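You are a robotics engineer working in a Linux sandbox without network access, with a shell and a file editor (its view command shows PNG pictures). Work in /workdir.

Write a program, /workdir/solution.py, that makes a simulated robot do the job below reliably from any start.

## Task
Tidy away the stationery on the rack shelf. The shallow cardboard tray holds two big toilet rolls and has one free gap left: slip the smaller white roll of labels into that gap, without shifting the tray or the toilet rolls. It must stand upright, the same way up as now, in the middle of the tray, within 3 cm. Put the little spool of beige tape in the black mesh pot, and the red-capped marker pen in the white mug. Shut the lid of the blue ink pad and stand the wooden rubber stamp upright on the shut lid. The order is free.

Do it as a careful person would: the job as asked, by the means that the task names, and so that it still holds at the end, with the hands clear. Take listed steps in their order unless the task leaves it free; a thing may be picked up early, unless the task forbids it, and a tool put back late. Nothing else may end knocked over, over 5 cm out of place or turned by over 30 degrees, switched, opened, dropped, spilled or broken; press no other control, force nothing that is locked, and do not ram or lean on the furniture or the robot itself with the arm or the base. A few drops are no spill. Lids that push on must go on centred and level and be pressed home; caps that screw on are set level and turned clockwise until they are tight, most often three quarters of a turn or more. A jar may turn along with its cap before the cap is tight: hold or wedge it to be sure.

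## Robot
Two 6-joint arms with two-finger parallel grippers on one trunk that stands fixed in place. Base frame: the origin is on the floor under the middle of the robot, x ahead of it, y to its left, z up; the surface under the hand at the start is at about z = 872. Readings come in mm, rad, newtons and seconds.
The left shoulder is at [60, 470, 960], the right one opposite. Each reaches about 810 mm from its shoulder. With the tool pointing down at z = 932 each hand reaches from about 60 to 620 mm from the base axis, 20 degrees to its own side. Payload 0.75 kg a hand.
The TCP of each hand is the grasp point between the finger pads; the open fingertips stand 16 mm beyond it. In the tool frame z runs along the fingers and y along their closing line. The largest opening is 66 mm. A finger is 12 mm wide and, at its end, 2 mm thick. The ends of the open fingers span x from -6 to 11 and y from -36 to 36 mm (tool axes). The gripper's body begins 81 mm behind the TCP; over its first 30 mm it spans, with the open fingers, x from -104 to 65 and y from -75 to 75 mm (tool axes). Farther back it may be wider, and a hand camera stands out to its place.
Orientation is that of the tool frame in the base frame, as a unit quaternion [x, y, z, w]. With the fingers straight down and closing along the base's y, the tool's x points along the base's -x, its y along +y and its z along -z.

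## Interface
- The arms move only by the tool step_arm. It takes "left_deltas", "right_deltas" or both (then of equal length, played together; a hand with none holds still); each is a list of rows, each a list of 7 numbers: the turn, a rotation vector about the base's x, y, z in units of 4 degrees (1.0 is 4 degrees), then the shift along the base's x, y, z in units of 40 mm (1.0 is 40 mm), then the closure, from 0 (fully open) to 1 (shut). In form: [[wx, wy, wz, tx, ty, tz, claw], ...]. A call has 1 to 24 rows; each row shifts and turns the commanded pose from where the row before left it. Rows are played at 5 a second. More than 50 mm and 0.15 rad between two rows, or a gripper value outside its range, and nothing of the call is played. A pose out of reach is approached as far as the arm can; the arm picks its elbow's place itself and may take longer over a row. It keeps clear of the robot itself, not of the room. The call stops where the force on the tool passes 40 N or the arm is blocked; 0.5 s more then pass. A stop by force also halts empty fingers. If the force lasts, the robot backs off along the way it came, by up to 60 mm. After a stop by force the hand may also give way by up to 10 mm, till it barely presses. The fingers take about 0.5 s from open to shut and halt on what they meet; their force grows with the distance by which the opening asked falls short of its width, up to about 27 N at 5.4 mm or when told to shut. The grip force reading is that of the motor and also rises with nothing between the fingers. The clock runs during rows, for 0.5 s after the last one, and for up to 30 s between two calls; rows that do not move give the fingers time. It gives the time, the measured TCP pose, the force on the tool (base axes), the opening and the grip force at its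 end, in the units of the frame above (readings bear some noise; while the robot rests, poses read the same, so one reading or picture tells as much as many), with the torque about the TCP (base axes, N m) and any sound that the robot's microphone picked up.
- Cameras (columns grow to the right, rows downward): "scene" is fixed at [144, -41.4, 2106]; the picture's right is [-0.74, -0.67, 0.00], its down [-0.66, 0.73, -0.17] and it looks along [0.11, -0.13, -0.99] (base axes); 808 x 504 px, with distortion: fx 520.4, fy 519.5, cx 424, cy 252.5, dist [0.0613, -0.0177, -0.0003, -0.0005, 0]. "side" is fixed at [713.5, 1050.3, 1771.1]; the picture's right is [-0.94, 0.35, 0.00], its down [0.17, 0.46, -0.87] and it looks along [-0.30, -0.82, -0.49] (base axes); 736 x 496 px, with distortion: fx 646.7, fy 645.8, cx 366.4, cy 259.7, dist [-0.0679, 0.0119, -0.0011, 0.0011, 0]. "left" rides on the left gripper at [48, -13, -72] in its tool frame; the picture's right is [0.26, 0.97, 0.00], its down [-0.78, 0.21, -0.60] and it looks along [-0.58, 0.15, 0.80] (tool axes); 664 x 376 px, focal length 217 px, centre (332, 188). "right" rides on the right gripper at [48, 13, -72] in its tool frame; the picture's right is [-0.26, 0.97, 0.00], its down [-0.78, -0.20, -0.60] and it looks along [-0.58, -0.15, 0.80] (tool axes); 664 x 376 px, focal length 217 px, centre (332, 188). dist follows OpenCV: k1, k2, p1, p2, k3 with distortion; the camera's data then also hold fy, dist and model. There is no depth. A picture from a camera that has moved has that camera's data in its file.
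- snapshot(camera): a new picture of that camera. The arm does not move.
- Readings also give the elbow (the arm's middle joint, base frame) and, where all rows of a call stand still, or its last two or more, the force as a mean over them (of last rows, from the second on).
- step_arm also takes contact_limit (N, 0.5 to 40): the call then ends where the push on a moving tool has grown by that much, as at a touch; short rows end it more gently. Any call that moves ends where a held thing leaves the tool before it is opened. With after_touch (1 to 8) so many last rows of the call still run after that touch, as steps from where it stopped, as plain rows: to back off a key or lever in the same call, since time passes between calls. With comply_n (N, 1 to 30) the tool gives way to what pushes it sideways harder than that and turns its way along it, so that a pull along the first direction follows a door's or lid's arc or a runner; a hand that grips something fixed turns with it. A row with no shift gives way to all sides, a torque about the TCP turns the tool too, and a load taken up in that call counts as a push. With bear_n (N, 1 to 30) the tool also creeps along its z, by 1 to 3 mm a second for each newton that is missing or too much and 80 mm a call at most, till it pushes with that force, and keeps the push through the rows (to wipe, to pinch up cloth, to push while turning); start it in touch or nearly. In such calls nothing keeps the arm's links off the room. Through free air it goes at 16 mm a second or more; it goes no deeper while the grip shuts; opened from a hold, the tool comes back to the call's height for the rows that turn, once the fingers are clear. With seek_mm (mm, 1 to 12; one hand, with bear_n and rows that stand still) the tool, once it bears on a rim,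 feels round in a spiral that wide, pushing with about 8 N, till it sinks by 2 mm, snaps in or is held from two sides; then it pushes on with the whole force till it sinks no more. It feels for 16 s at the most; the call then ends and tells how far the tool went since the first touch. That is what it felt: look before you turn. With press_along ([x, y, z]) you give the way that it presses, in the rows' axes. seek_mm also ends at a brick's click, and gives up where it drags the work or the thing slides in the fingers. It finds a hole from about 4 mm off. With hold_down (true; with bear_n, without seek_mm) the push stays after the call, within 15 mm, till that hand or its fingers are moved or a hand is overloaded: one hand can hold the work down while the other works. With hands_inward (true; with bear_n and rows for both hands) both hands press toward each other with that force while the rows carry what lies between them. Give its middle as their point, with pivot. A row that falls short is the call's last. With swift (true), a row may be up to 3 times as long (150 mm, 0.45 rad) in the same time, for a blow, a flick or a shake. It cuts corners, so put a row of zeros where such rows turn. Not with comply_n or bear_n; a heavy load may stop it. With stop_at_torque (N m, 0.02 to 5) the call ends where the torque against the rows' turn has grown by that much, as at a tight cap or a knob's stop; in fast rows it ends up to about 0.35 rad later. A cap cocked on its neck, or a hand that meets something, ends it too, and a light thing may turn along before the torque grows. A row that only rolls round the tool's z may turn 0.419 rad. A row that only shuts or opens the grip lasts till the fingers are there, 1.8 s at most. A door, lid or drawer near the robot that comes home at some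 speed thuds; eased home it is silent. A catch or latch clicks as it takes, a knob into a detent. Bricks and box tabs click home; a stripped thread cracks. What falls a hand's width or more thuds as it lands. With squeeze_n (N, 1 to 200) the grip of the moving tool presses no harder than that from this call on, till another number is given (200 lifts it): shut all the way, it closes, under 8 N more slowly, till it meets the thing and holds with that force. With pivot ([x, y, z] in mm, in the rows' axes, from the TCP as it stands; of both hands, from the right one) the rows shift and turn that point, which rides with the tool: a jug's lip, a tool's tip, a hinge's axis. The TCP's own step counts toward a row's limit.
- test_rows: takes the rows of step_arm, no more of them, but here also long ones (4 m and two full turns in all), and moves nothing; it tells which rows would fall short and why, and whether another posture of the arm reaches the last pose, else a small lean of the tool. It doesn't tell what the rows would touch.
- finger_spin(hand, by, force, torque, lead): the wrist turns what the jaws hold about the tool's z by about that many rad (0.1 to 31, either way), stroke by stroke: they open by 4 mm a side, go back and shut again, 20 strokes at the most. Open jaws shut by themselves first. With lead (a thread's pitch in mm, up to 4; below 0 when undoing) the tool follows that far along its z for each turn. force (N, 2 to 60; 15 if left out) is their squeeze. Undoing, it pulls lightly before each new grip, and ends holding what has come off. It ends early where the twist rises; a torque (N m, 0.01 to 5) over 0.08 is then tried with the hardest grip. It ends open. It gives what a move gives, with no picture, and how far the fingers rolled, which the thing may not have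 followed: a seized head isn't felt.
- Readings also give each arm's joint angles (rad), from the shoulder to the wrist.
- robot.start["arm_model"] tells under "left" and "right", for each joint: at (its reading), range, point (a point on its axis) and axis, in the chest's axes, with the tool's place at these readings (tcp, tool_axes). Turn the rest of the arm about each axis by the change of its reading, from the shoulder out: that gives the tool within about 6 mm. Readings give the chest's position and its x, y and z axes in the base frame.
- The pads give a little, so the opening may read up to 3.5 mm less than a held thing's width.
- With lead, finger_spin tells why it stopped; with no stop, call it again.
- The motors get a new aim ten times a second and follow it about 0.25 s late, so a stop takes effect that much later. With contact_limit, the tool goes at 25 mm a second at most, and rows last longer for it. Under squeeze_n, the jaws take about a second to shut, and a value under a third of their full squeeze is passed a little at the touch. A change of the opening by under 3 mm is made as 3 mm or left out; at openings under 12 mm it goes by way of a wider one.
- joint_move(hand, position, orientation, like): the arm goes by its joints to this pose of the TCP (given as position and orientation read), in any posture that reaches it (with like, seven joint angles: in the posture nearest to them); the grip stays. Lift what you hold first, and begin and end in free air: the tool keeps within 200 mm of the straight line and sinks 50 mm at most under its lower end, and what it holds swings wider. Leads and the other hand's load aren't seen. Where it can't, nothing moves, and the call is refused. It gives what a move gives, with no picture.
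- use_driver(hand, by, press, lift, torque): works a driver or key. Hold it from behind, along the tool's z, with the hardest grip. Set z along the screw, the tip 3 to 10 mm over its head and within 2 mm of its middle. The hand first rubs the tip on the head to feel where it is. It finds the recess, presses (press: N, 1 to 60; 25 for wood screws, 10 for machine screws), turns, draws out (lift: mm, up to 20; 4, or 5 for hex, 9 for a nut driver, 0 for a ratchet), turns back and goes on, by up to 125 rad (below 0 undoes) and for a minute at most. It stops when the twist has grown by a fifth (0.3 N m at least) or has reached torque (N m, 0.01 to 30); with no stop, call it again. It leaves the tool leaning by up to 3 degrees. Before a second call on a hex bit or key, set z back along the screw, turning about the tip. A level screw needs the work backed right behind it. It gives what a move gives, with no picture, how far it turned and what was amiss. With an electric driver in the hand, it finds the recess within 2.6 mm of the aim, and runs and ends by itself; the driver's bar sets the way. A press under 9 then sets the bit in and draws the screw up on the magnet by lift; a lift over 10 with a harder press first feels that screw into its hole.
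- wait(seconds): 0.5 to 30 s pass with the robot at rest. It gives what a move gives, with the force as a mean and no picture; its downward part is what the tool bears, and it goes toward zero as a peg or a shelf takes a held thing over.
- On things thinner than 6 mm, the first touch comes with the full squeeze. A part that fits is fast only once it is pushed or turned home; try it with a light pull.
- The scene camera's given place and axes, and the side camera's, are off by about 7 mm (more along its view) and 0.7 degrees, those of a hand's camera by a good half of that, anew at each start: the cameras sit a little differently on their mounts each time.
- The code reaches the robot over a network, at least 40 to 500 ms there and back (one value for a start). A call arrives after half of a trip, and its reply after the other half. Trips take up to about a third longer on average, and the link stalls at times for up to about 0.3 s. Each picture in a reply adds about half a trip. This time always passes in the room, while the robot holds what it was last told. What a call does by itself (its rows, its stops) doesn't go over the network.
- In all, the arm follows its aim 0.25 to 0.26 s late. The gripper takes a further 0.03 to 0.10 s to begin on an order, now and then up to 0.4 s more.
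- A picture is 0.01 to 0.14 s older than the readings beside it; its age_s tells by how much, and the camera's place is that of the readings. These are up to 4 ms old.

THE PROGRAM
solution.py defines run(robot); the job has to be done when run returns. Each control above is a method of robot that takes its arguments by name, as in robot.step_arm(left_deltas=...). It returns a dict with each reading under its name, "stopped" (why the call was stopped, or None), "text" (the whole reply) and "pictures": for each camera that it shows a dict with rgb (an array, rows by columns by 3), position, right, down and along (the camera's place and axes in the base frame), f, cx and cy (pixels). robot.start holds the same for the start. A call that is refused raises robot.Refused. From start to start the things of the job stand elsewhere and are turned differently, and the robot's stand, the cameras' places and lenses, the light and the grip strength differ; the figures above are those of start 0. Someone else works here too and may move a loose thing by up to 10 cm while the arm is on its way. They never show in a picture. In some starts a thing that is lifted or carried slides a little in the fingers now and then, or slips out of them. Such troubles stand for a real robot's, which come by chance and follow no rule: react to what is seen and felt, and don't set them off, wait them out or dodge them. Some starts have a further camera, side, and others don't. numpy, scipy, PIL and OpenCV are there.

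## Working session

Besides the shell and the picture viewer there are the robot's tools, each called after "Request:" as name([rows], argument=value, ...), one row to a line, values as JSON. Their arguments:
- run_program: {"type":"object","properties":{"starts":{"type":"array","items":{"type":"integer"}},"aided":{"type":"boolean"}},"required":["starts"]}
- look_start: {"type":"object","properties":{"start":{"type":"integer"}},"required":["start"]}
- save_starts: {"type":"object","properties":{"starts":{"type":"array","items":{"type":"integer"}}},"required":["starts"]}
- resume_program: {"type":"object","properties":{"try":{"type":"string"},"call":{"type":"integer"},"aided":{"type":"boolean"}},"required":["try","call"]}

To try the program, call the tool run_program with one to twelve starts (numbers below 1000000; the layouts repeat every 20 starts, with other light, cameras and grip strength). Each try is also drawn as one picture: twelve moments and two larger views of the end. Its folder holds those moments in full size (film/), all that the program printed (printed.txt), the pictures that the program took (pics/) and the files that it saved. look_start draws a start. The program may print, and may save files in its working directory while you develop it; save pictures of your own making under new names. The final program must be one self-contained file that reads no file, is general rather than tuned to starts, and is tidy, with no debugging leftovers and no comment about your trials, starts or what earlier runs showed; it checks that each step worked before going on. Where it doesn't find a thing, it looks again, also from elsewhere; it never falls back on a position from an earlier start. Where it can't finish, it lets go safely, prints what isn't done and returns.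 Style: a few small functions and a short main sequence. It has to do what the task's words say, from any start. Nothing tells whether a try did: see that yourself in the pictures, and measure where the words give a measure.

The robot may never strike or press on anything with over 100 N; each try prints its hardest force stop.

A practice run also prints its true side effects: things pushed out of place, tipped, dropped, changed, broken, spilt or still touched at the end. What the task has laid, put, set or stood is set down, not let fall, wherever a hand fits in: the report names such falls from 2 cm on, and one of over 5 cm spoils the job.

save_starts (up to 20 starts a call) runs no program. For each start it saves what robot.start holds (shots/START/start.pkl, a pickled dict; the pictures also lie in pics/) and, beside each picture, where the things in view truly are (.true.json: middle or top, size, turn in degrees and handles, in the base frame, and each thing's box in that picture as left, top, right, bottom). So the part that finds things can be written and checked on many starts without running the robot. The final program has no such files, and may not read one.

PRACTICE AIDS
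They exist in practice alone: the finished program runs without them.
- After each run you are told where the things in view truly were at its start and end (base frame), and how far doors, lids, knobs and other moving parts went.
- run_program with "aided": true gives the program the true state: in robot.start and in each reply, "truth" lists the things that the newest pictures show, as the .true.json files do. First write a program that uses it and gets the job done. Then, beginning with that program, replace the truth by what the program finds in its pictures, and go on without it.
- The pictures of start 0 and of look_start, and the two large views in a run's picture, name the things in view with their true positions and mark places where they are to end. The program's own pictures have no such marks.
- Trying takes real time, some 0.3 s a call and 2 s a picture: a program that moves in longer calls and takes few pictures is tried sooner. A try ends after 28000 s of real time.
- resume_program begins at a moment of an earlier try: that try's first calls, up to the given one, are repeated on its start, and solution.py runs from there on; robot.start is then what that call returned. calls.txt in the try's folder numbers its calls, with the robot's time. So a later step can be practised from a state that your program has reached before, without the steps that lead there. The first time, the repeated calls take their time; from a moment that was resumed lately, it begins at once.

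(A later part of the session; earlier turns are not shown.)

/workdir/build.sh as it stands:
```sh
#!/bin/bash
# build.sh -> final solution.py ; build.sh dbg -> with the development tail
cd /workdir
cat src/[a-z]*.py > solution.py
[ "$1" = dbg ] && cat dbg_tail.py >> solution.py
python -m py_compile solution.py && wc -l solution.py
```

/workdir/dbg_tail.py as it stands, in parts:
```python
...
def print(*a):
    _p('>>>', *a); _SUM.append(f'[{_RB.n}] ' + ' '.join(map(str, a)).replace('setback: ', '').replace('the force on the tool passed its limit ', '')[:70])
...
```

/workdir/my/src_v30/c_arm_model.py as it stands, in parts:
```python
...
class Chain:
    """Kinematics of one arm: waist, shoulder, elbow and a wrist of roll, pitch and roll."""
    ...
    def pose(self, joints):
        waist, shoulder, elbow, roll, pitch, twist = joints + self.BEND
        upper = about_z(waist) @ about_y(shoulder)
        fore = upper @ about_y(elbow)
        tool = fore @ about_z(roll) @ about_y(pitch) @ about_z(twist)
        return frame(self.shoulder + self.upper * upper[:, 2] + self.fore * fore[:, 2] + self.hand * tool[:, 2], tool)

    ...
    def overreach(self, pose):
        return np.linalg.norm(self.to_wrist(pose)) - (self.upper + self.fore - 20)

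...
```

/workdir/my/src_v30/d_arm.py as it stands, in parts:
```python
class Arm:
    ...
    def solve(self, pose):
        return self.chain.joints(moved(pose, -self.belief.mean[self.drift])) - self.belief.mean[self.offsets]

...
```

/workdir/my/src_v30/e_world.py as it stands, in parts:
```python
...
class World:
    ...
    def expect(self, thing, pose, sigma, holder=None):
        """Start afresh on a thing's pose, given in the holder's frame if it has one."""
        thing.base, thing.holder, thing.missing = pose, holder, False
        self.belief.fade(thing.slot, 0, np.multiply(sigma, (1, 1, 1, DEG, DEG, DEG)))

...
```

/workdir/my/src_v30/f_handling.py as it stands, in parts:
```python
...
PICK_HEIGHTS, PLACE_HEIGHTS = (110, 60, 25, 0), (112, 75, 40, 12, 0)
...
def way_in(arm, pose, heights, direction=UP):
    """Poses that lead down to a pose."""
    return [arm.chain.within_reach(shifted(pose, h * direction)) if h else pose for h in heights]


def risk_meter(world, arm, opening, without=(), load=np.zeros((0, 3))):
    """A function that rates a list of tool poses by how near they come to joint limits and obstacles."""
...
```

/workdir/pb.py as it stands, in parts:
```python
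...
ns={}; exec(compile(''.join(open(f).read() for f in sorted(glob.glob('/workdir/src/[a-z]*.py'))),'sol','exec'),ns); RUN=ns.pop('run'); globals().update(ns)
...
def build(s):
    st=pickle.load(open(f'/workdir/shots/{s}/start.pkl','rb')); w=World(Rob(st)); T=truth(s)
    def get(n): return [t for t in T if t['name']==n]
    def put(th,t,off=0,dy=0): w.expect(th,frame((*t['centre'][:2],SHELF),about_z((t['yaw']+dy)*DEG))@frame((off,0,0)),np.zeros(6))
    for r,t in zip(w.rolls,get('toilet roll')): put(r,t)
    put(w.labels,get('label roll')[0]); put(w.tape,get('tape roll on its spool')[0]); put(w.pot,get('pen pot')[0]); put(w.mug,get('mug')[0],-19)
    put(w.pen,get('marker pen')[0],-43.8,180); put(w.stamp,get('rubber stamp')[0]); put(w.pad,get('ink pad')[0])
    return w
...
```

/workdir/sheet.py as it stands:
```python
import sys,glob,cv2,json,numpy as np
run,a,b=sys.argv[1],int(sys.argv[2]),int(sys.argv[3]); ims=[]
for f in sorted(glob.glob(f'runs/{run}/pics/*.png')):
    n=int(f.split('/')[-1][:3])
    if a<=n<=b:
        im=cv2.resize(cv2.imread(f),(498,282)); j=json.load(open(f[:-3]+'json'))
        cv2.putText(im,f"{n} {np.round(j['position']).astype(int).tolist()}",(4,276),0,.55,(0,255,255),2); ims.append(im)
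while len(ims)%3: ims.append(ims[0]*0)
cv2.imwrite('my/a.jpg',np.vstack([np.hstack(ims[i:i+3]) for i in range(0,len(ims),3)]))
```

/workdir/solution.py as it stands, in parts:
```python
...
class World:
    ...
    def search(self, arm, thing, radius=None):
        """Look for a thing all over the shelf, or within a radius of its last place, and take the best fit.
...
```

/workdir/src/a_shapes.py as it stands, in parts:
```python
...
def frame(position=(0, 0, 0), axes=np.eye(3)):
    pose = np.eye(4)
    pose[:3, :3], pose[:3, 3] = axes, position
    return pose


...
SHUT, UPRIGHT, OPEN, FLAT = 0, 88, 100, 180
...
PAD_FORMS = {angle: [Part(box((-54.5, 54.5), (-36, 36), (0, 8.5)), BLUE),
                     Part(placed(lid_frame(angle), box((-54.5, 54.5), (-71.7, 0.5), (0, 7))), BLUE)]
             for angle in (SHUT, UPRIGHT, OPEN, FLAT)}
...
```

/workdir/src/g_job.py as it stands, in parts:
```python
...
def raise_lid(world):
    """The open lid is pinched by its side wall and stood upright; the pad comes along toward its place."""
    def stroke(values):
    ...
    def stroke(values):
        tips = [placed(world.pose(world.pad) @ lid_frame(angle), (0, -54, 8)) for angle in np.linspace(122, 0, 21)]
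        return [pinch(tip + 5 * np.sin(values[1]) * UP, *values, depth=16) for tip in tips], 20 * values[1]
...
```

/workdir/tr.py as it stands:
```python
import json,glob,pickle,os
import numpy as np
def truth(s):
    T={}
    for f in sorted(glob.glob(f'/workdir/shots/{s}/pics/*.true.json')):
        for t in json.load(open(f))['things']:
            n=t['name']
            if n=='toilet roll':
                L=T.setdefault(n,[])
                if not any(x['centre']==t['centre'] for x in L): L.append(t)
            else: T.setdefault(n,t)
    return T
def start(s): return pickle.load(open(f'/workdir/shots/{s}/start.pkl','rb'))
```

```bash
cd /workdir && ls *.py my/*.py | tr '\n' ' '; ls shots | tr '\n' ' '; ls shots/4 shots/4/pics; python - <<'E'
import json
t=json.load(open('/workdir/shots/4/pics/000_scene.true.json'))
print(json.dumps(t)[:1500])
E
cat my/mode_pad.py; grep -n "raise_lid" -l *.py my/*.py
```

```text
at.py bench.py cache.py cal1.py cal2.py cal3.py cal4.py cor.py dbg_tail.py dev.py e1.py e2.py ed.py ev.py far.py far2.py fr.py fr2.py fr3.py fr4.py hd.py hd2.py hint.py id1.py id2.py id3.py id4.py id5.py id6.py inhand.py lb.py my/d1.py my/final_v29.py my/final_v30.py my/mode_drop.py my/mode_pad.py my/mode_pen.py my/mode_resume.py my/mode_stamp.py my/mode_swing.py nud.py off.py pb.py pb2.py pb3.py plot.py pm.py pm2.py pm3.py pm4.py pm5.py probe_head.py q1.py q2.py r1.py r2.py r3.py replay.py seek.py sheet.py smoke.py solution.py sw.py sw2.py sw3.py sw4.py sw5.py sw6.py sw7.py sw8.py sw9.py t1.py t10.py t11.py t2.py t3.py t4.py t5.py t6.py t7.py t8.py t9.py tr.py 0 1 10 11 12 13 14 15 16 17 18 19 2 3 4 5 6 7 8 9 shots/4:
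pics
start.pkl

shots/4/pics:
000_left.json
000_left.png
000_left.true.json
000_right.json
000_right.png
000_right.true.json
000_scene.json
000_scene.png
000_scene.true.json
000_side.json
000_side.png
000_side.true.json
{"time_s": 0.0, "things": [{"name": "label roll", "centre": [282.0, -330.0, 898.0], "size": [66.0, 66.0, 52.0], "yaw": -145.0, "tilt": 0, "foot_top_z": [872.0, 924.0], "box": [492, 306, 533, 350]}, {"name": "delivery tray", "top": [473.0, -306.0, 876.0], "size": [294.0, 154.0], "yaw": -91.0}, {"name": "tape roll on its spool", "centre": [292.0, -196.0, 893.0], "size": [50.0, 50.0, 42.0], "yaw": 164.0, "tilt": 0, "foot_top_z": [872.0, 914.0], "box": [422, 310, 450, 340]}, {"name": "pen pot", "centre": [556.0, -24.0, 921.0], "size": [80.0, 80.0, 98.0], "yaw": 170.0, "tilt": 0, "foot_top_z": [872.0, 970.0], "box": [314, 156, 364, 218]}, {"name": "marker pen", "centre": [399.0, -560.0, 881.0], "size": [135.0, 20.0, 18.0], "yaw": 138.0, "tilt": 0, "foot_top_z": [872.0, 890.0], "box": [609, 238, 656, 292]}, {"name": "mug", "centre": [560.0, -551.0, 919.0], "size": [116.0, 78.0, 95.0], "yaw": -36.0, "tilt": 0, "foot_top_z": [872.0, 967.0], "handles": [[604.0, -582.0, 927.0]], "box": [590, 150, 645, 214]}, {"name": "ink pad lid", "centre": [390.0, 105.0, 916.0], "handles": [[387.0, 108.0, 951.0]], "moves": "turns", "axis": [-0.64, -0.77, 0.0], "pivot": [400.0, 97.0, 881.0], "now": 100.2, "shut_open": [0.0, 180.0], "box": [236, 248, 297, 295]}, {"name": "rubber stamp", "centre": [392.0, -70.0, 911.0], "size": [62.0, 32.0, 78.0], "yaw": 170.0, "tilt": 0, "foot_top_z": [872.0, 950.0], "handles": [[392.0, -70.0, 933.0]], "box": [355, 257, 377, 294]}, {"name": "ink pad", "centre": [428.0,
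def mode(rb):
    w = World(rb)
    succeeds(w.sweep, w.things); lid_is_shut(w)
    def tr(tag):
        arm = w.inspect(w.pad); T = {t['name']: t for t in rb.truth}
        print(tag, T['ink pad']['centre'][:2], T['ink pad']['yaw'], T['ink pad lid']['now'], 'aim', w.pad_place[:2,3].round(), round(np.degrees(heading_of(w.pad_place))))
    def stroke(values):
        tips = [placed(w.pose(w.pad) @ lid_frame(a), (0, -58, -2)) for a in np.linspace(78, 135, 11)]
        return [pinch(tip + 5 * np.sin(values[1]) * UP, *values, depth=16) for tip in tips], 20 * values[1]
    arm, poses = approach_pad(w, stroke, [(-np.pi, np.pi), (0, 0.7), (-np.pi, np.pi)], 0)
    arm.follow(poses); arm.withdraw()
    true_place = w.pad_place; rng = np.random.default_rng(int(true_place[0,3]))
    for _ in range(200):
        a = rng.uniform(0, 7); p = frame(true_place[:3,3] + 80*np.array([np.cos(a), np.sin(a), 0]), about_z(rng.uniform(-.45,.45)) @ true_place[:3,:3])
        pts = placed(p, skin(w.pad.hulls(), 8))
        if pts[:,0].min() > 200 and all(o.distance(placed(np.linalg.inv(q), pts)).min() > 15 for o, q in w.scene([w.pad]) + [(w.rack, frame(SHELF*UP))]): break
    w.pad_place = p; tr('flat')
    achieve(w, *STEPS[2][1:]); tr('shut')
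    achieve(w, *STEPS[3][1:]); tr('away')
    w.pad_place = true_place
    achieve(w, *STEPS[3][1:]); tr('back')
pb2.py
solution.py
my/d1.py
my/final_v29.py
my/final_v30.py
```

```bash
cd /workdir && cat pb2.py; cat off.py | head -60; cat my/d1.py | head -30
```

```text
"""feasibility of the strokes at the pad"""
from pb import *
class Stop(Exception): pass
_m=minimise
def mn(c,b,*a):
    r=_m(c,b,*a); OUT.append(f'{r[0]:.0f} {r[1]}'); return r
ns['minimise']=mn
def stop(*a): raise Stop
World.use=stop
for s in eval(sys.argv[1]):
  for name in sys.argv[3].split(','):
    form,f={'raise':(FLAT,raise_lid),'carry':(UPRIGHT,raise_lid),'shut':(OPEN,shut_lid),'push':(SHUT,push_pad_back)}[name]
    w=build(s); rng=np.random.default_rng(int(sys.argv[2])*100+s)
    w.expect(w.labels,w.pose(w.tray)@frame((0,15,4)),np.zeros(6)); w.tape.missing=True
    w.pad_place=w.pose(w.pad); w.pad.parts=PAD_FORMS[form]; nudge(w,w.pad,rng); OUT.clear(); t0=time.time(); res='ok'
    try: f(w)
    except Stop: pass
    except Setback: res='FAIL'
    print(s,name,res,w.pose(w.pad)[:2,3].round(),f'{np.degrees(heading_of(w.pose(w.pad))):.0f}',*OUT,f'{time.time()-t0:.0f}s',flush=True)
import pickle,glob,sys,time
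exec(compile(''.join(open(f).read() for f in sorted(glob.glob('/workdir/src/[a-e]*.py'))),'src','exec'))
np.set_printoptions(precision=2,suppress=True,linewidth=200)
from tr import truth
class Fake:
    def __init__(s,st): s.start=st
    def snapshot(s,camera): return {'pictures':{camera:s.pic}}
NAMES={'label roll':'label roll','tape spool':'tape roll on its spool','mesh pot':'pen pot','mug':'mug','marker pen':'marker pen','stamp':'rubber stamp','ink pad':'ink pad'}
def truepose(T,name,near=None):
    if name=='toilet roll':
        t=min(T[name],key=lambda t:np.hypot(*(np.array(t['centre'][:2])-near[:2])))
    else: t=T[NAMES[name]]
    P=frame((*t['centre'][:2],SHELF),about_z(t['yaw']*DEG))
    if name=='marker pen': P=P@frame((43.5,0,0),about_z(np.pi))
    if name=='mug': P=P@frame((-19,0,0))
    return P
def overlay(w,arm,pic,k=1,shown=()):
    im=cv2.resize(pic['rgb'][:,:,::-1],None,fx=k,fy=k,interpolation=cv2.INTER_CUBIC)
    v=View(pic); v.cover([placed(np.linalg.inv(arm.lens()), hull) for hull in finger_hulls(arm.opening)])
    m=cv2.resize(v.image[...,3],None,fx=k,fy=k,interpolation=cv2.INTER_NEAREST).astype(np.uint8)
    im[cv2.morphologyEx(m,cv2.MORPH_GRADIENT,np.ones((2,2)))>0]=(0,200,200)
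    for t,p in w.scene((),arm.camera()):
        o=Outline(v,t,p,w.scene([t],arm.camera()))
        if not len(o.points): continue
        for u in v.pixels(o.points):
            if abs(u).max()<3000: cv2.circle(im,tuple(np.round((u+.5)*k-.5).astype(int)),0 if k<2 else 1,(0,255,0) if t in shown else (0,0,255),-1)
    return im
def replay(path,s,idx=None,verbose=True,cb=None):
    st,L=pickle.load(open(path,'rb')); T=truth(s); rb=Fake(st); w=World(rb); ims=[]
    S=[e for e in L if e['kind']=='snap' and 'dist' not in e['pic'] and e['pic']['rgb'].shape[0]==376]
    for i,e in enumerate(S):
        if idx is not None and i not in idx: continue
        arm=getattr(w,e['h']); rb.pic=e['pic']; arm.opening=e['r'][e['h']+'_grip_width']
        t0=time.time(); shown=w.look(arm); dt=time.time()-t0
        if verbose:
            out=[]
            for t in shown:
                P=w.pose(t); Q=truepose(T,t.name,P[:3,3]); d=between(Q,P)
                out.append(f"{t.name[:6]} {t.support:.2f}({d[0]:.0f},{d[1]:.0f}"+(f",{d[5]/DEG:.0f}°)" if t.key else ")"))
            print(s,i,e['h'][0],f'{dt:.1f}s',' '.join(out))
        if cb: cb(w,arm,e,shown,i)
        else: ims.append(overlay(w,arm,e['pic'],1,shown))
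    if verbose: print('  fingers',w.right.calibrated,w.left.calibrated,w.belief.mean[w.right.mount][:3],w.belief.mean[w.left.mount][:3],'off',w.belief.mean[w.right.offsets]/DEG,w.belief.mean[w.left.offsets]/DEG,'missing',[t.name for t in w.things if t.base is None])
    return w,ims
def sheet(ims,f='my/a.png',n=2):
    ims=list(ims)
    while len(ims)%n: ims.append(ims[0]*0)
    cv2.imwrite(f,np.vstack([np.hstack(ims[i:i+n]) for i in range(0,len(ims),n)]))
if __name__=='__main__':
    for s in map(int,sys.argv[1:]):
        w,ims=replay(f'runs/005_start{s}/log.pkl',s)
    sheet(ims)
import sys; sys.path.insert(0,'/workdir')
from pb import *
class Stop(Exception): pass
def ap(world,stroke,bounds,opening):
    arm=world.left; past_all, past_others = risk_meter(world, arm, opening), risk_meter(world, arm, opening, [world.pad])
    R=[]
    for v in product((-1,1),(-1,1),np.arange(-.9,.5,.1),(0,1),np.arange(-.9,.91,.3)):
        P,e=stroke(v); a=past_all(way_in(arm,P[0],PICK_HEIGHTS)); b=past_others(P[::4]); R.append((e+a+b,e,a,b,v,P))
    R.sort(key=lambda r:r[0])
    for r in R[:3]: print(np.round(r[:4]),np.round(r[4],2))
    for p in R[0][5][::4]: print(np.degrees(arm.solve(p)).round(), round(arm.chain.overreach(p)))
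    raise Stop
ns['approach_pad']=ap
for s,seed in ((8,1),(12,1),(19,2),(15,2)):
    w=build(s); rng=np.random.default_rng(seed*100+s)
    w.expect(w.labels,w.pose(w.tray)@frame((0,15,4)),np.zeros(6)); w.tape.missing=True
    w.pad_place=w.pose(w.pad); w.pad.parts=PAD_FORMS[FLAT]; nudge(w,w.pad,rng); print(s,w.pose(w.pad)[:2,3],w.pose(w.pot)[:2,3],w.pose(w.stamp)[:2,3])
    try: raise_lid(w)
    except Stop: pass
```

```bash
cd /workdir && export OMP_NUM_THREADS=1 && cat pb.py && python pb2.py "range(20)" 0 raise 2>&1 | cut -c1-200
```

```text
"""planning benchmark from the true layouts: python pb.py steps starts [nudge seed]"""
import pickle,sys,glob,json,time,numpy as np
np.set_printoptions(precision=2,suppress=True,linewidth=200)
ns={}; exec(compile(''.join(open(f).read() for f in sorted(glob.glob('/workdir/src/[a-z]*.py'))),'sol','exec'),ns); RUN=ns.pop('run'); globals().update(ns)
def truth(s):
    T={}
    for f in sorted(glob.glob(f'/workdir/shots/{s}/pics/*.true.json')):
        for t in json.load(open(f))['things']:
            if 'centre' in t: T[(t['name'],tuple(t['centre']))]=t
    return list(T.values())
class Rob:
    def __init__(s,st): s.start=st
def build(s):
    st=pickle.load(open(f'/workdir/shots/{s}/start.pkl','rb')); w=World(Rob(st)); T=truth(s)
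    def get(n): return [t for t in T if t['name']==n]
    def put(th,t,off=0,dy=0): w.expect(th,frame((*t['centre'][:2],SHELF),about_z((t['yaw']+dy)*DEG))@frame((off,0,0)),np.zeros(6))
    for r,t in zip(w.rolls,get('toilet roll')): put(r,t)
    put(w.labels,get('label roll')[0]); put(w.tape,get('tape roll on its spool')[0]); put(w.pot,get('pen pot')[0]); put(w.mug,get('mug')[0],-19)
    put(w.pen,get('marker pen')[0],-43.8,180); put(w.stamp,get('rubber stamp')[0]); put(w.pad,get('ink pad')[0])
    return w
def nudge(w,th,rng):
    for _ in range(100):
        a=rng.uniform(0,2*np.pi); p=w.pose(th); p=frame(p[:3,3]+rng.uniform(50,100)*np.array([np.cos(a),np.sin(a),0]),about_z(rng.uniform(-.5,.5))@p[:3,:3])
        pts=placed(p,skin(th.hulls(),8))
        if pts[:,0].min()>200 and all(o.distance(placed(np.linalg.inv(q),pts)).min()>3 for o,q in w.scene([th])+[(w.rack,frame(SHELF*UP))]): break
    w.expect(th,p,np.zeros(6))
OUT=[]
def fake_run(e):
    t0=time.time()
    try: arm,g,v=e.choose()
    except Setback as s: OUT.append('FAIL'); return
    w=e.world; P=w.pose(e.thing)@g; pick=ns['risk_meter'](w,arm,e.opening,[e.thing])(way_in(arm,P,PICK_HEIGHTS)); pl=e.placing_cost(arm,g)(v); Q=e.goal(v,g)[0]@g
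    tl=lambda P: np.degrees(np.arccos(-P[2,2]))
    OUT.append(f'{arm.side[0]} pick {pick:.0f} t{tl(P):.0f} o{arm.chain.overreach(P):.0f} | place {pl:.0f} t{tl(Q):.0f} o{arm.chain.overreach(Q):.0f} q{np.degrees(arm.solve(Q)).round().astype(int)} v{v} {time.time()-t0:.0f}s')
Errand.run=fake_run
if __name__=='__main__':
    steps=sys.argv[1].split(','); starts=eval(sys.argv[2]); seed=int(sys.argv[3]) if len(sys.argv)>3 else 0
    for s in starts:
        w=build(s); rng=np.random.default_rng(seed*100+s)
        for name,th,f in (('labels',w.labels,put_labels_in_gap),('tape',w.tape,put_tape_in_pot),('stamp',w.stamp,stand_stamp_on_lid),('pen',w.pen,put_pen_in_mug)):
            if name=='stamp': w.pad.parts=PAD_FORMS[0]
            if name in steps:
                if seed: nudge(w,th,rng)
                OUT.clear(); f(w); print(s,name,*OUT,flush=True)
            if name=='labels': w.expect(th,w.pose(w.tray)@frame((0,15,4)),np.zeros(6))
            if name=='tape': th.missing=True
            if name=='stamp': w.expect(th,w.pose(w.pad)@frame((0,0,15)),np.zeros(6))
0 raise ok [342.  53.] 61 52 [-0.36  0.99 -0.41  0.56 -0.57] 18 [ 0.73  0.67 -0.53  1.    0.24] 11s
1 raise ok [429. 102.] 150 1727 [ 0.68 -0.77 -0.71  0.01  0.9 ] 8 [ 0.19  0.17 -0.19  1.   -0.02] 15s
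2 raise ok [383. 187.] 168 1868 [ 0.97 -0.26 -0.82  1.    0.9 ] 8 [ 0.2   0.22 -0.2   1.   -0.01] 15s
3 raise FAIL [429. 156.] -88 5014 [ 0.58  0.28 -0.04  0.79  0.26] 717 [-0.18  0.14 -0.04  0.95  0.1 ] 9s
4 raise ok [447.  18.] 72 122 [-0.66  0.39 -0.73  0.   -0.14] 71 [ 0.62  0.03 -0.75  1.    0.9 ] 17s
5 raise ok [395. -14.] -157 39 [ 0.11  0.56 -0.11  0.    0.4 ] 2561 [ 0.49  0.43 -0.04  0.36 -0.22] 13s
6 raise ok [302.   7.] 3 1324 [-0.27  0.06  0.    0.28 -0.14] 50 [-0.29  0.21 -0.53  0.98 -0.78] 12s
7 raise ok [396.  65.] -50 3320 [ 0.04  0.22 -0.04  0.01 -0.25] 20 [-0.13 -0.21 -0.59  1.   -0.12] 15s
8 raise ok [333. 202.] -113 2629 [ 0.79  0.47 -0.06  0.97  0.68] 12 [ 0.03  0.16 -0.18  1.    0.11] 14s
9 raise ok [329. 125.] -164 39 [ 0.22 -0.21 -0.82  0.99  0.51] 22 [-0.61  0.26 -0.12  1.   -0.16] 15s
10 raise ok [481. 151.] 171 2148 [ 0.56 -0.52 -0.95  0.97  0.9 ] 12 [ 0.58  0.13 -0.15  1.   -0.01] 16s
11 raise ok [461.  90.] 113 1267 [-0.95  0.56 -0.6   0.   -0.9 ] 30 [ 0.75  0.59 -0.63  0.01  0.22] 10s
12 raise ok [477. 208.] 167 9 [ 0.05  0.96 -0.19  1.   -0.03] 7s
13 raise ok [435. 143.] 156 1738 [-0.6  -0.01 -0.84  0.99 -0.89] 14 [ 0.35  0.71 -0.46  1.    0.1 ] 15s
14 raise ok [390.  39.] 137 1485 [-0.58  0.47 -0.28  0.08 -0.87] 8 [ 0.45  0.07 -0.18  1.    0.02] 18s
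15 raise ok [327. -13.] -164 26 [ 0.2   0.64 -0.2   0.05  0.34] 1834 [ 0.9   0.55 -0.04  0.91 -0.33] 11s
16 raise ok [383. 156.] -128 1863 [ 0.25  0.11 -0.14  1.    0.05] 30 [ 0.66  0.07 -0.1   0.75 -0.13] 16s
17 raise ok [343.  75.] -97 1267 [ 0.58  0.44 -0.04  0.37 -0.24] 31 [-0.19  0.1  -0.08  1.    0.02] 14s
18 raise ok [326. 197.] 99 1187 [-0.99 -0.74 -0.94  1.   -0.9 ] 12 [ 0.24  0.64 -0.47  1.    0.05] 9s
19 raise ok [330. 181.] 175 1258 [ 0.42 -0.3  -0.83  0.94  0.9 ] 9 [ 0.83  0.81 -0.19  1.   -0.03] 12s
```

```bash
cd /workdir && export OMP_NUM_THREADS=1 && cat > my/d2.py <<'E'
import sys; sys.path.insert(0,'/workdir')
from pb import *
class Stop(Exception): pass
def ap(world,stroke,bounds,opening):
  for arm in world.arms:
    past_all, past_others = risk_meter(world, arm, opening), risk_meter(world, arm, opening, [world.pad])
    R=[]
    for v in product((-1,1),(-1,1),np.arange(-1.1,.5,.15),(1,),np.arange(-1.8,1.81,.3)):
        P,e=stroke(v); a=past_all(way_in(arm,P[0],PICK_HEIGHTS)); b=past_others(P[::4]); R.append((a+b,e,a,b,v,P))
    R.sort(key=lambda r:r[0])
    print(arm.side)
    for r in R[:4]: print(np.round(r[:4]),np.round(r[4],2))
    R=[r for r in R if abs(r[4][4])<.91 and r[4][2]>-.96]
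    for r in R[:2]: print('  now',np.round(r[:4]),np.round(r[4],2))
    for p in R[0][5][::4]: print(np.degrees(arm.solve(p)).round(), round(arm.chain.overreach(p)))
  raise Stop
ns['approach_pad']=ap
w=build(4)
w.expect(w.labels,w.pose(w.tray)@frame((0,15,4)),np.zeros(6)); w.tape.missing=True
w.pad_place=w.pose(w.pad); w.pad.parts=PAD_FORMS[FLAT]
print(np.degrees(Chain.RANGE))
m=w.left.robot.start['arm_model']['left']; print(m['range'])
try: raise_lid(w)
except Stop: pass
E
python my/d2.py
```

```text
[[-114.59  -91.67   17.19 -148.97   20.05 -167.3 ]
 [ 114.59   67.04  171.89  148.97  121.47  167.3 ]]
[[-3.05433, 3.05433], [-1.81514, 1.22173], [0.0, 0.0], [0.03491, 3.10669], [-3.05433, 3.05433], [-1.8326, 2.19911], [-3.05433, 3.05433]]
right
[1586.    5.  739.  848.] [-1.    1.   -0.05  1.   -0.3 ]
[1697.   41.  739.  958.] [-1.    1.   -0.05  1.   -0.9 ]
[1749.   72.  739. 1010.] [-1.    1.   -0.05  1.   -1.2 ]
[1797.   18.  739. 1058.] [-1.    1.   -0.05  1.   -0.6 ]
  now [1586.    5.  739.  848.] [-1.    1.   -0.05  1.   -0.3 ]
  now [1697.   41.  739.  958.] [-1.    1.   -0.05  1.   -0.9 ]
[ 65.  66.  11.  -3. 104. -76.] 51
[ 60.  66.  11.  12. 100. -76.] 42
[ 54.  67.  11.  31.  96. -76.] 27
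[ 48.  58.  34.  50.  83. -87.] 8
[  44.   56.   48.   72.   79. -102.] -11
[  41.   59.   56.   92.   83. -115.] -25
left
[ 15. 119.  10.   5.] [-1.   -1.   -0.65  1.   -1.5 ]
[70. 78. 10. 60.] [-1.   -1.   -0.65  1.   -1.2 ]
[215. 168.  10. 205.] [-1.   -1.   -0.65  1.   -1.8 ]
[347. 167.   5. 342.] [-1.  -1.  -0.5  1.  -1.8]
  now [596.  47. 276. 320.] [ 1.    1.   -0.65  1.    0.9 ]
  now [664.  50.  24. 640.] [-1.   -1.   -0.95  1.   -0.9 ]
[-43.   5. 126.  12.  12. 165.] -258
[-46.  10. 112.  10.  37. 158.] -199
[-46.  19.  92.   2.  67. 153.] -123
[-43.  32.  70.  -9.  92. 147.] -58
[-38.  45.  50. -23. 112. 137.] -15
[-33.  56.  38. -43. 122. 123.] 4
```

View /workdir/runs/042_start240/film.png

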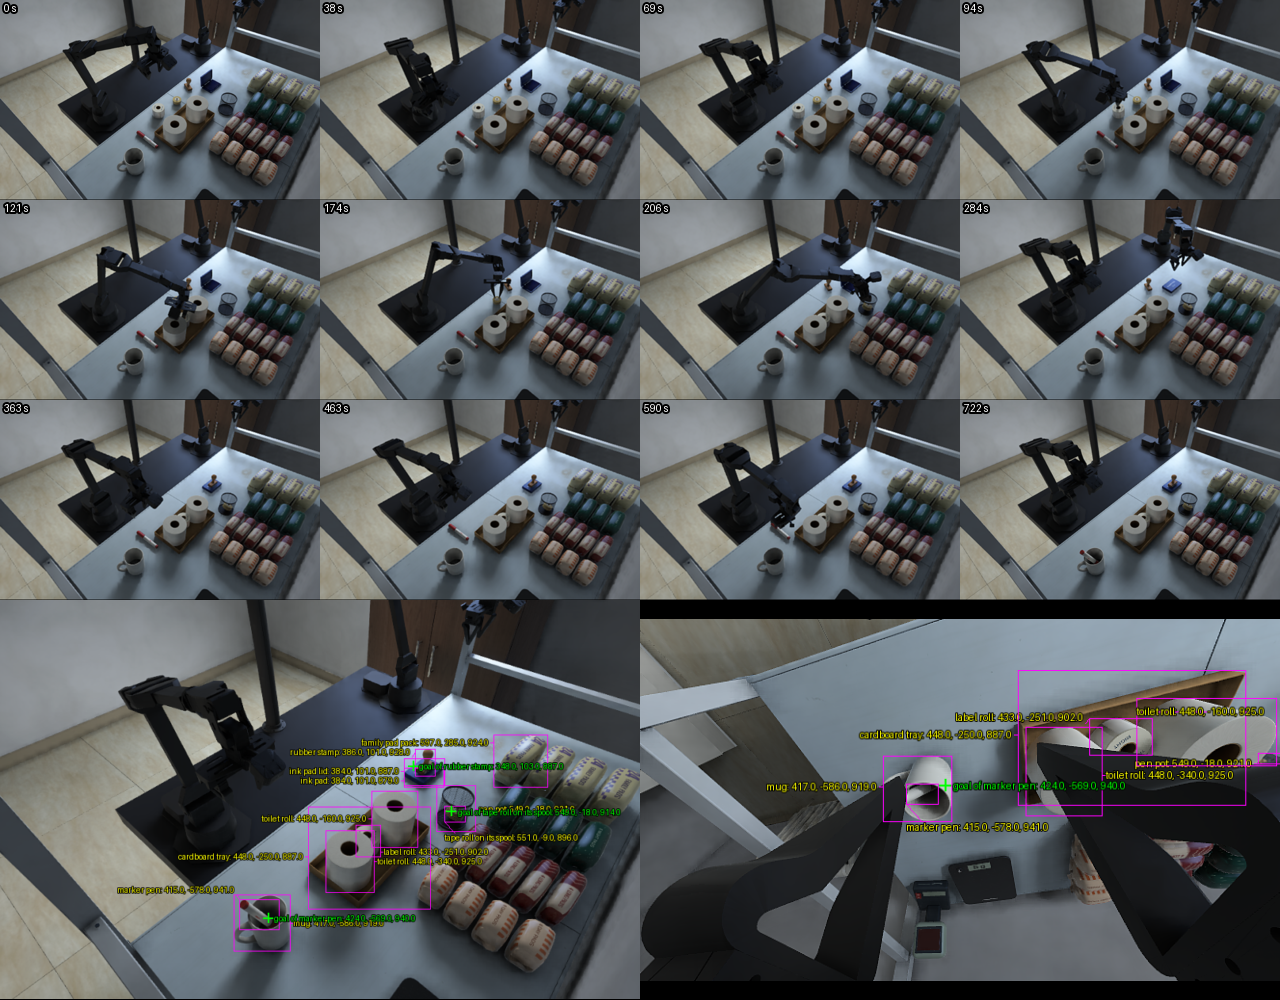

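```bash
cd /workdir && python - <<'E'
import glob,json,numpy as np
out=[]
for f in sorted(glob.glob('runs/042_start240/pics/*.json')):
    n=int(f.split('/')[-1][:3])
    if n>=150:
        j=json.load(open(f)); out.append(f"{n}{f.split('_')[-1][0]}{np.round(j['position']).astype(int).tolist()}".replace(' ',''))
print(' '.join(out))
E
```

```text
150l[356,95,1115] 151l[356,96,1116] 153l[246,4,1114] 155l[245,4,1111] 159l[288,-47,1065] 162l[288,-46,1036] 166l[290,-46,1007] 169l[290,-46,1017] 173l[340,40,1128] 176l[352,83,1136] 178l[351,81,1098] 181l[354,81,1062] 183l[353,80,1037] 192l[355,94,1117] 194l[356,96,1137] 198r[290,-437,1146] 201r[256,-435,1012] 204r[287,-436,1111] 208r[217,-432,1051] 211r[214,-436,1015] 215r[211,-438,987] 222r[224,-436,1134] 226r[170,-436,1014] 229r[168,-434,974] 233r[166,-435,948] 241r[223,-437,1130] 244r[190,-442,1033] 247r[189,-442,1000] 251r[188,-442,973] 258r[223,-436,1130] 261r[186,-437,1005] 264r[185,-437,968] 268r[182,-437,942] 276r[380,-347,1143] 278r[386,-182,1145] 280r[401,-246,1151] 282r[442,-91,1080] 286l[355,98,1147] 288l[356,98,1149] 289l[356,98,1148] 291l[357,95,1138] 294r[222,-434,1166] 298r[207,-433,1039] 301r[204,-433,1006] 305r[205,-432,981] 312r[224,-426,1131] 315r[398,-431,1017] 319r[402,-429,980] 323r[231,-446,1152] 326r[387,-430,1022] 329r[389,-427,987] 333r[389,-427,962] 337r[389,-427,976] 345r[394,-567,1116] 347r[390,-566,1120] 349r[164,-430,1192] 352r[236,-426,1149] 355r[197,-419,978] 358r[193,-419,942] 362r[190,-416,916] 365r[190,-418,930] 368r[333,-544,1156] 373r[426,-573,1177] 375r[422,-570,1143] 377r[422,-568,1105] 380r[422,-567,1077] 387r[417,-534,1108]
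```

```bash
cd /workdir && python sheet.py 042_start240 198 268
```

```text
(no output)
```

View /workdir/my/a.jpg

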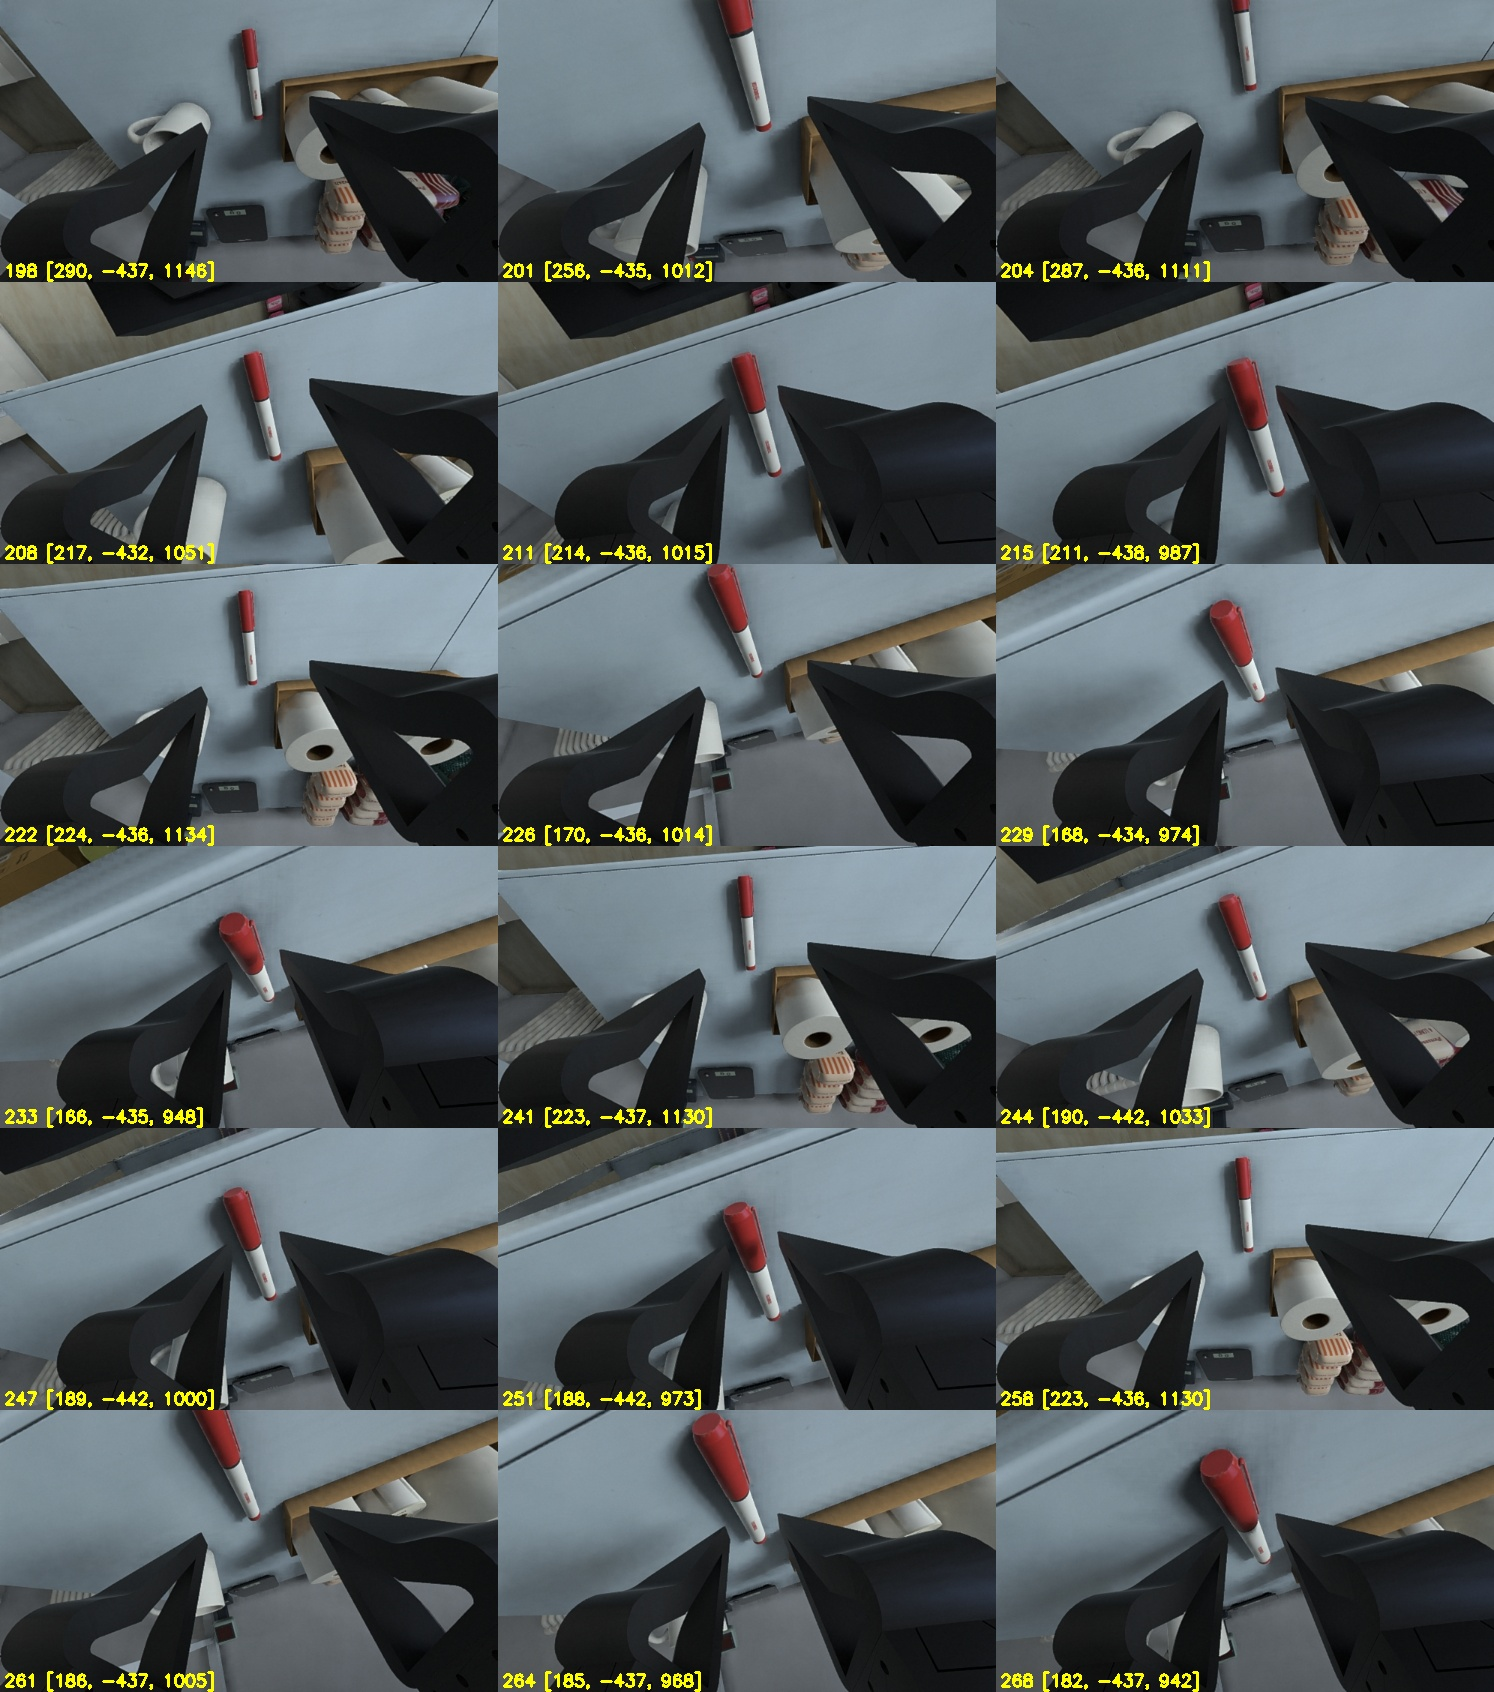

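```bash
cd /workdir && export OMP_NUM_THREADS=1 && python - <<'E'
import glob,re
out=[]
for f in sorted(glob.glob('runs/0[234]*/dbg.txt')):
    cur=None
    for l in open(f):
        if l.startswith('== '): cur=l[3:9]
        m=re.search(r'grip 0 -> ([\d.]+)',l)
        if m and cur=='marker': out.append(float(m.group(1))); cur=None
print(sorted(out))
E
cat > /tmp/probe.py <<'E'
def run(robot):
    print({k: v for k, v in robot.start.items() if 'grip' in k or 'finger' in k})
E
cp /tmp/probe.py solution.py; sed -n 214,219p runs/042_start240/calls.txt
```

```text
[15.2, 15.4, 15.4, 15.5, 15.5, 15.5, 15.5, 15.5, 15.5, 15.5, 15.5, 15.5, 15.5, 15.5, 15.5, 15.5, 15.6, 15.6, 15.6, 15.6, 15.6, 15.6, 15.6, 15.6, 15.6, 15.6, 15.6, 15.6, 15.6, 15.6, 15.6, 15.6, 15.6, 15.6, 15.6, 15.6, 15.6, 15.7, 15.7, 15.7, 15.7, 15.7, 15.7, 15.7, 15.7, 15.7, 15.7, 15.7, 15.8, 15.8, 15.8, 15.8, 15.8, 15.8, 15.8, 15.8, 15.8, 15.8, 15.8, 15.8, 15.9, 16.1, 16.4, 16.5, 16.9, 17.4, 18.0, 18.0, 18.0, 18.3, 18.3, 18.3, 18.5, 18.7, 18.9, 18.9, 18.9, 18.9, 19.0, 19.0, 19.0, 19.0, 19.0, 19.0, 19.0, 19.1, 19.1, 19.1, 19.1, 19.1, 19.1, 19.2, 19.2, 19.2, 19.2]
214 451.6 s step_arm
215 452.9 s step_arm
216 454.2 s step_arm
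217 454.4 s snapshot
218 456.0 s step_arm
219 457.3 s step_arm
```

Request:
resume_program(try="042_start240", call=216)

```text
start 240: the program ran to its end; ended at 454 s after 0 calls; force stops 0; side effects: none; picture: runs/043_start240/film.png
truly, at the start (base frame, mm): label roll middle [287.0, -283.0, 898.0], turned -60.0 degrees; delivery tray top [448.0, -250.0, 876.0], turned -90.0 degrees; tape roll on its spool middle [309.0, -152.0, 893.0], turned 136.0 degrees; pen pot middle [549.0, -18.0, 921.0], turned -17.0 degrees; marker pen middle [361.0, -442.0, 881.0], turned -179.0 degrees; mug middle [416.0, -587.0, 919.0], turned -111.0 degrees; ink pad lid middle [334.0, 104.0, 916.0], turned to 100.2 degrees (shut 0.0, open 180.0); rubber stamp middle [279.0, -6.0, 911.0], turned 152.0 degrees; ink pad middle [383.0, 101.0, 879.0], turned 87.0 degrees; toilet roll middle [448.0, -340.0, 925.0], turned -90.0 degrees; toilet roll middle [448.0, -160.0, 925.0], turned -90.0 degrees; cardboard tray middle [448.0, -250.0, 887.0], turned -90.0 degrees; family pad pack middle [597.0, 285.0, 924.0], turned -93.0 degrees; day pad pack middle [638.0, -250.0, 914.0], turned -87.0 degrees
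truly, at the end (base frame, mm): label roll middle [433.0, -251.0, 902.0], turned -55.0 degrees; tape roll on its spool middle [551.0, -9.0, 896.0], turned -135.0 degrees; pen pot middle [549.0, -18.0, 921.0], turned -17.0 degrees; marker pen middle [296.0, -441.0, 881.0], turned -179.0 degrees; mug middle [416.0, -587.0, 919.0], turned -111.0 degrees; ink pad lid middle [384.0, 101.0, 887.0], turned to -0.0 degrees (shut 0.0, open 180.0); rubber stamp middle [386.0, 101.0, 928.0], turned 86.0 degrees; ink pad middle [384.0, 101.0, 879.0], turned 87.0 degrees; toilet roll middle [448.0, -340.0, 925.0], turned -90.0 degrees; cardboard tray middle [448.0, -250.0, 887.0], turned -90.0 degrees; toilet roll middle [448.0, -160.0, 925.0], turned -90.0 degrees; family pad pack middle [597.0, 285.0, 924.0], turned -93.0 degrees; day pad pack middle [638.0, -250.0, 914.0], turned -87.0 degrees
truly, parts that move: ink pad lid turns from 0 (shut) to 180 (open) degrees: 100.2 at the start, -0 to 100.2 on the way, -0 at the end; scanner power switch turns from -10 (shut) to 10 (open) degrees: -10 at the start, -10 to -10 on the way, -10 at the end
{'left_grip_width': 65.8, 'left_finger_force': 0.0, 'right_grip_width': 31.9, 'right_finger_force': 0.0}
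```

```bash
cd /workdir && ./build.sh
```

```text
1377 solution.py
```

```bash
cd /workdir && cp /tmp/probe.py solution.py
```

```text
(no output)
```

Request:
resume_program(try="042_start240", call=218)

```text
start 240: the program ran to its end; ended at 456 s after 0 calls; force stops 0; side effects: none; picture: runs/044_start240/film.png
truly, at the start (base frame, mm): label roll middle [287.0, -283.0, 898.0], turned -60.0 degrees; delivery tray top [448.0, -250.0, 876.0], turned -90.0 degrees; tape roll on its spool middle [309.0, -152.0, 893.0], turned 136.0 degrees; pen pot middle [549.0, -18.0, 921.0], turned -17.0 degrees; marker pen middle [361.0, -442.0, 881.0], turned -179.0 degrees; mug middle [416.0, -587.0, 919.0], turned -111.0 degrees; ink pad lid middle [334.0, 104.0, 916.0], turned to 100.2 degrees (shut 0.0, open 180.0); rubber stamp middle [279.0, -6.0, 911.0], turned 152.0 degrees; ink pad middle [383.0, 101.0, 879.0], turned 87.0 degrees; toilet roll middle [448.0, -340.0, 925.0], turned -90.0 degrees; toilet roll middle [448.0, -160.0, 925.0], turned -90.0 degrees; cardboard tray middle [448.0, -250.0, 887.0], turned -90.0 degrees; family pad pack middle [597.0, 285.0, 924.0], turned -93.0 degrees; day pad pack middle [638.0, -250.0, 914.0], turned -87.0 degrees
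truly, at the end (base frame, mm): label roll middle [433.0, -251.0, 902.0], turned -55.0 degrees; delivery tray top [448.0, -250.0, 876.0], turned -90.0 degrees; tape roll on its spool middle [551.0, -9.0, 896.0], turned -135.0 degrees; pen pot middle [549.0, -18.0, 921.0], turned -17.0 degrees; marker pen middle [296.0, -441.0, 881.0], turned -179.0 degrees; mug middle [416.0, -587.0, 919.0], turned -111.0 degrees; ink pad lid middle [384.0, 101.0, 887.0], turned to -0.0 degrees (shut 0.0, open 180.0); rubber stamp middle [386.0, 101.0, 928.0], turned 86.0 degrees; ink pad middle [384.0, 101.0, 879.0], turned 87.0 degrees; toilet roll middle [448.0, -340.0, 925.0], turned -90.0 degrees; cardboard tray middle [448.0, -250.0, 887.0], turned -90.0 degrees; toilet roll middle [448.0, -160.0, 925.0], turned -90.0 degrees; family pad pack middle [597.0, 285.0, 924.0], turned -93.0 degrees; day pad pack middle [638.0, -250.0, 914.0], turned -87.0 degrees
truly, parts that move: ink pad lid turns from 0 (shut) to 180 (open) degrees: 100.2 at the start, -0 to 100.2 on the way, -0 at the end
{'left_grip_width': 65.8, 'left_finger_force': 0.0, 'right_grip_width': 0.0, 'right_finger_force': 26.2}
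```

```bash
cd /workdir && ./build.sh
```

```text
1377 solution.py
```

```bash
cd /workdir && ./build.sh dbg
```

```text
1460 solution.py
```

Request:
run_program(starts=[240], aided=true)

```text
start 240: the program ran to its end; ended at 494 s after 232 calls; force stops 0; side effects: none; picture: runs/045_start240/film.png
truly, at the start (base frame, mm): label roll middle [287.0, -283.0, 898.0], turned -60.0 degrees; delivery tray top [448.0, -250.0, 876.0], turned -90.0 degrees; tape roll on its spool middle [309.0, -152.0, 893.0], turned 136.0 degrees; pen pot middle [549.0, -18.0, 921.0], turned -17.0 degrees; marker pen middle [361.0, -442.0, 881.0], turned -179.0 degrees; mug middle [416.0, -587.0, 919.0], turned -111.0 degrees; ink pad lid middle [334.0, 104.0, 916.0], turned to 100.2 degrees (shut 0.0, open 180.0); rubber stamp middle [279.0, -6.0, 911.0], turned 152.0 degrees; ink pad middle [383.0, 101.0, 879.0], turned 87.0 degrees; toilet roll middle [448.0, -340.0, 925.0], turned -90.0 degrees; toilet roll middle [448.0, -160.0, 925.0], turned -90.0 degrees; cardboard tray middle [448.0, -250.0, 887.0], turned -90.0 degrees; family pad pack middle [597.0, 285.0, 924.0], turned -93.0 degrees; day pad pack middle [638.0, -250.0, 914.0], turned -87.0 degrees
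truly, at the end (base frame, mm): label roll middle [429.0, -251.0, 902.0], turned 139.0 degrees; tape roll on its spool middle [542.0, -24.0, 897.0], turned -137.0 degrees; pen pot middle [549.0, -18.0, 921.0], turned -17.0 degrees; marker pen middle [423.0, -570.0, 946.0], turned -59.0 degrees; mug middle [416.0, -587.0, 919.0], turned -111.0 degrees; ink pad lid middle [384.0, 102.0, 887.0], turned to -0.0 degrees (shut 0.0, open 180.0); rubber stamp middle [387.0, 102.0, 928.0], turned 86.0 degrees; ink pad middle [384.0, 102.0, 879.0], turned 87.0 degrees; toilet roll middle [449.0, -340.0, 925.0], turned -90.0 degrees; cardboard tray middle [449.0, -250.0, 887.0], turned -90.0 degrees; family pad pack middle [597.0, 285.0, 924.0], turned -93.0 degrees; toilet roll middle [448.0, -160.0, 925.0], turned -90.0 degrees
truly, parts that move: ink pad lid turns from 0 (shut) to 180 (open) degrees: 100.2 at the start, -0 to 100.2 on the way, -0 at the end; scanner power switch turns from -10 (shut) to 10 (open) degrees: -10 at the start, -10 to -10 on the way, -10 at the end; bench scale tare button slides from 0 (shut) to 2 (open) mm: -0 at the start, -0 to -0 on the way, -0 at the end
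[30] the label roll has moved; [232] all done | real 374
```

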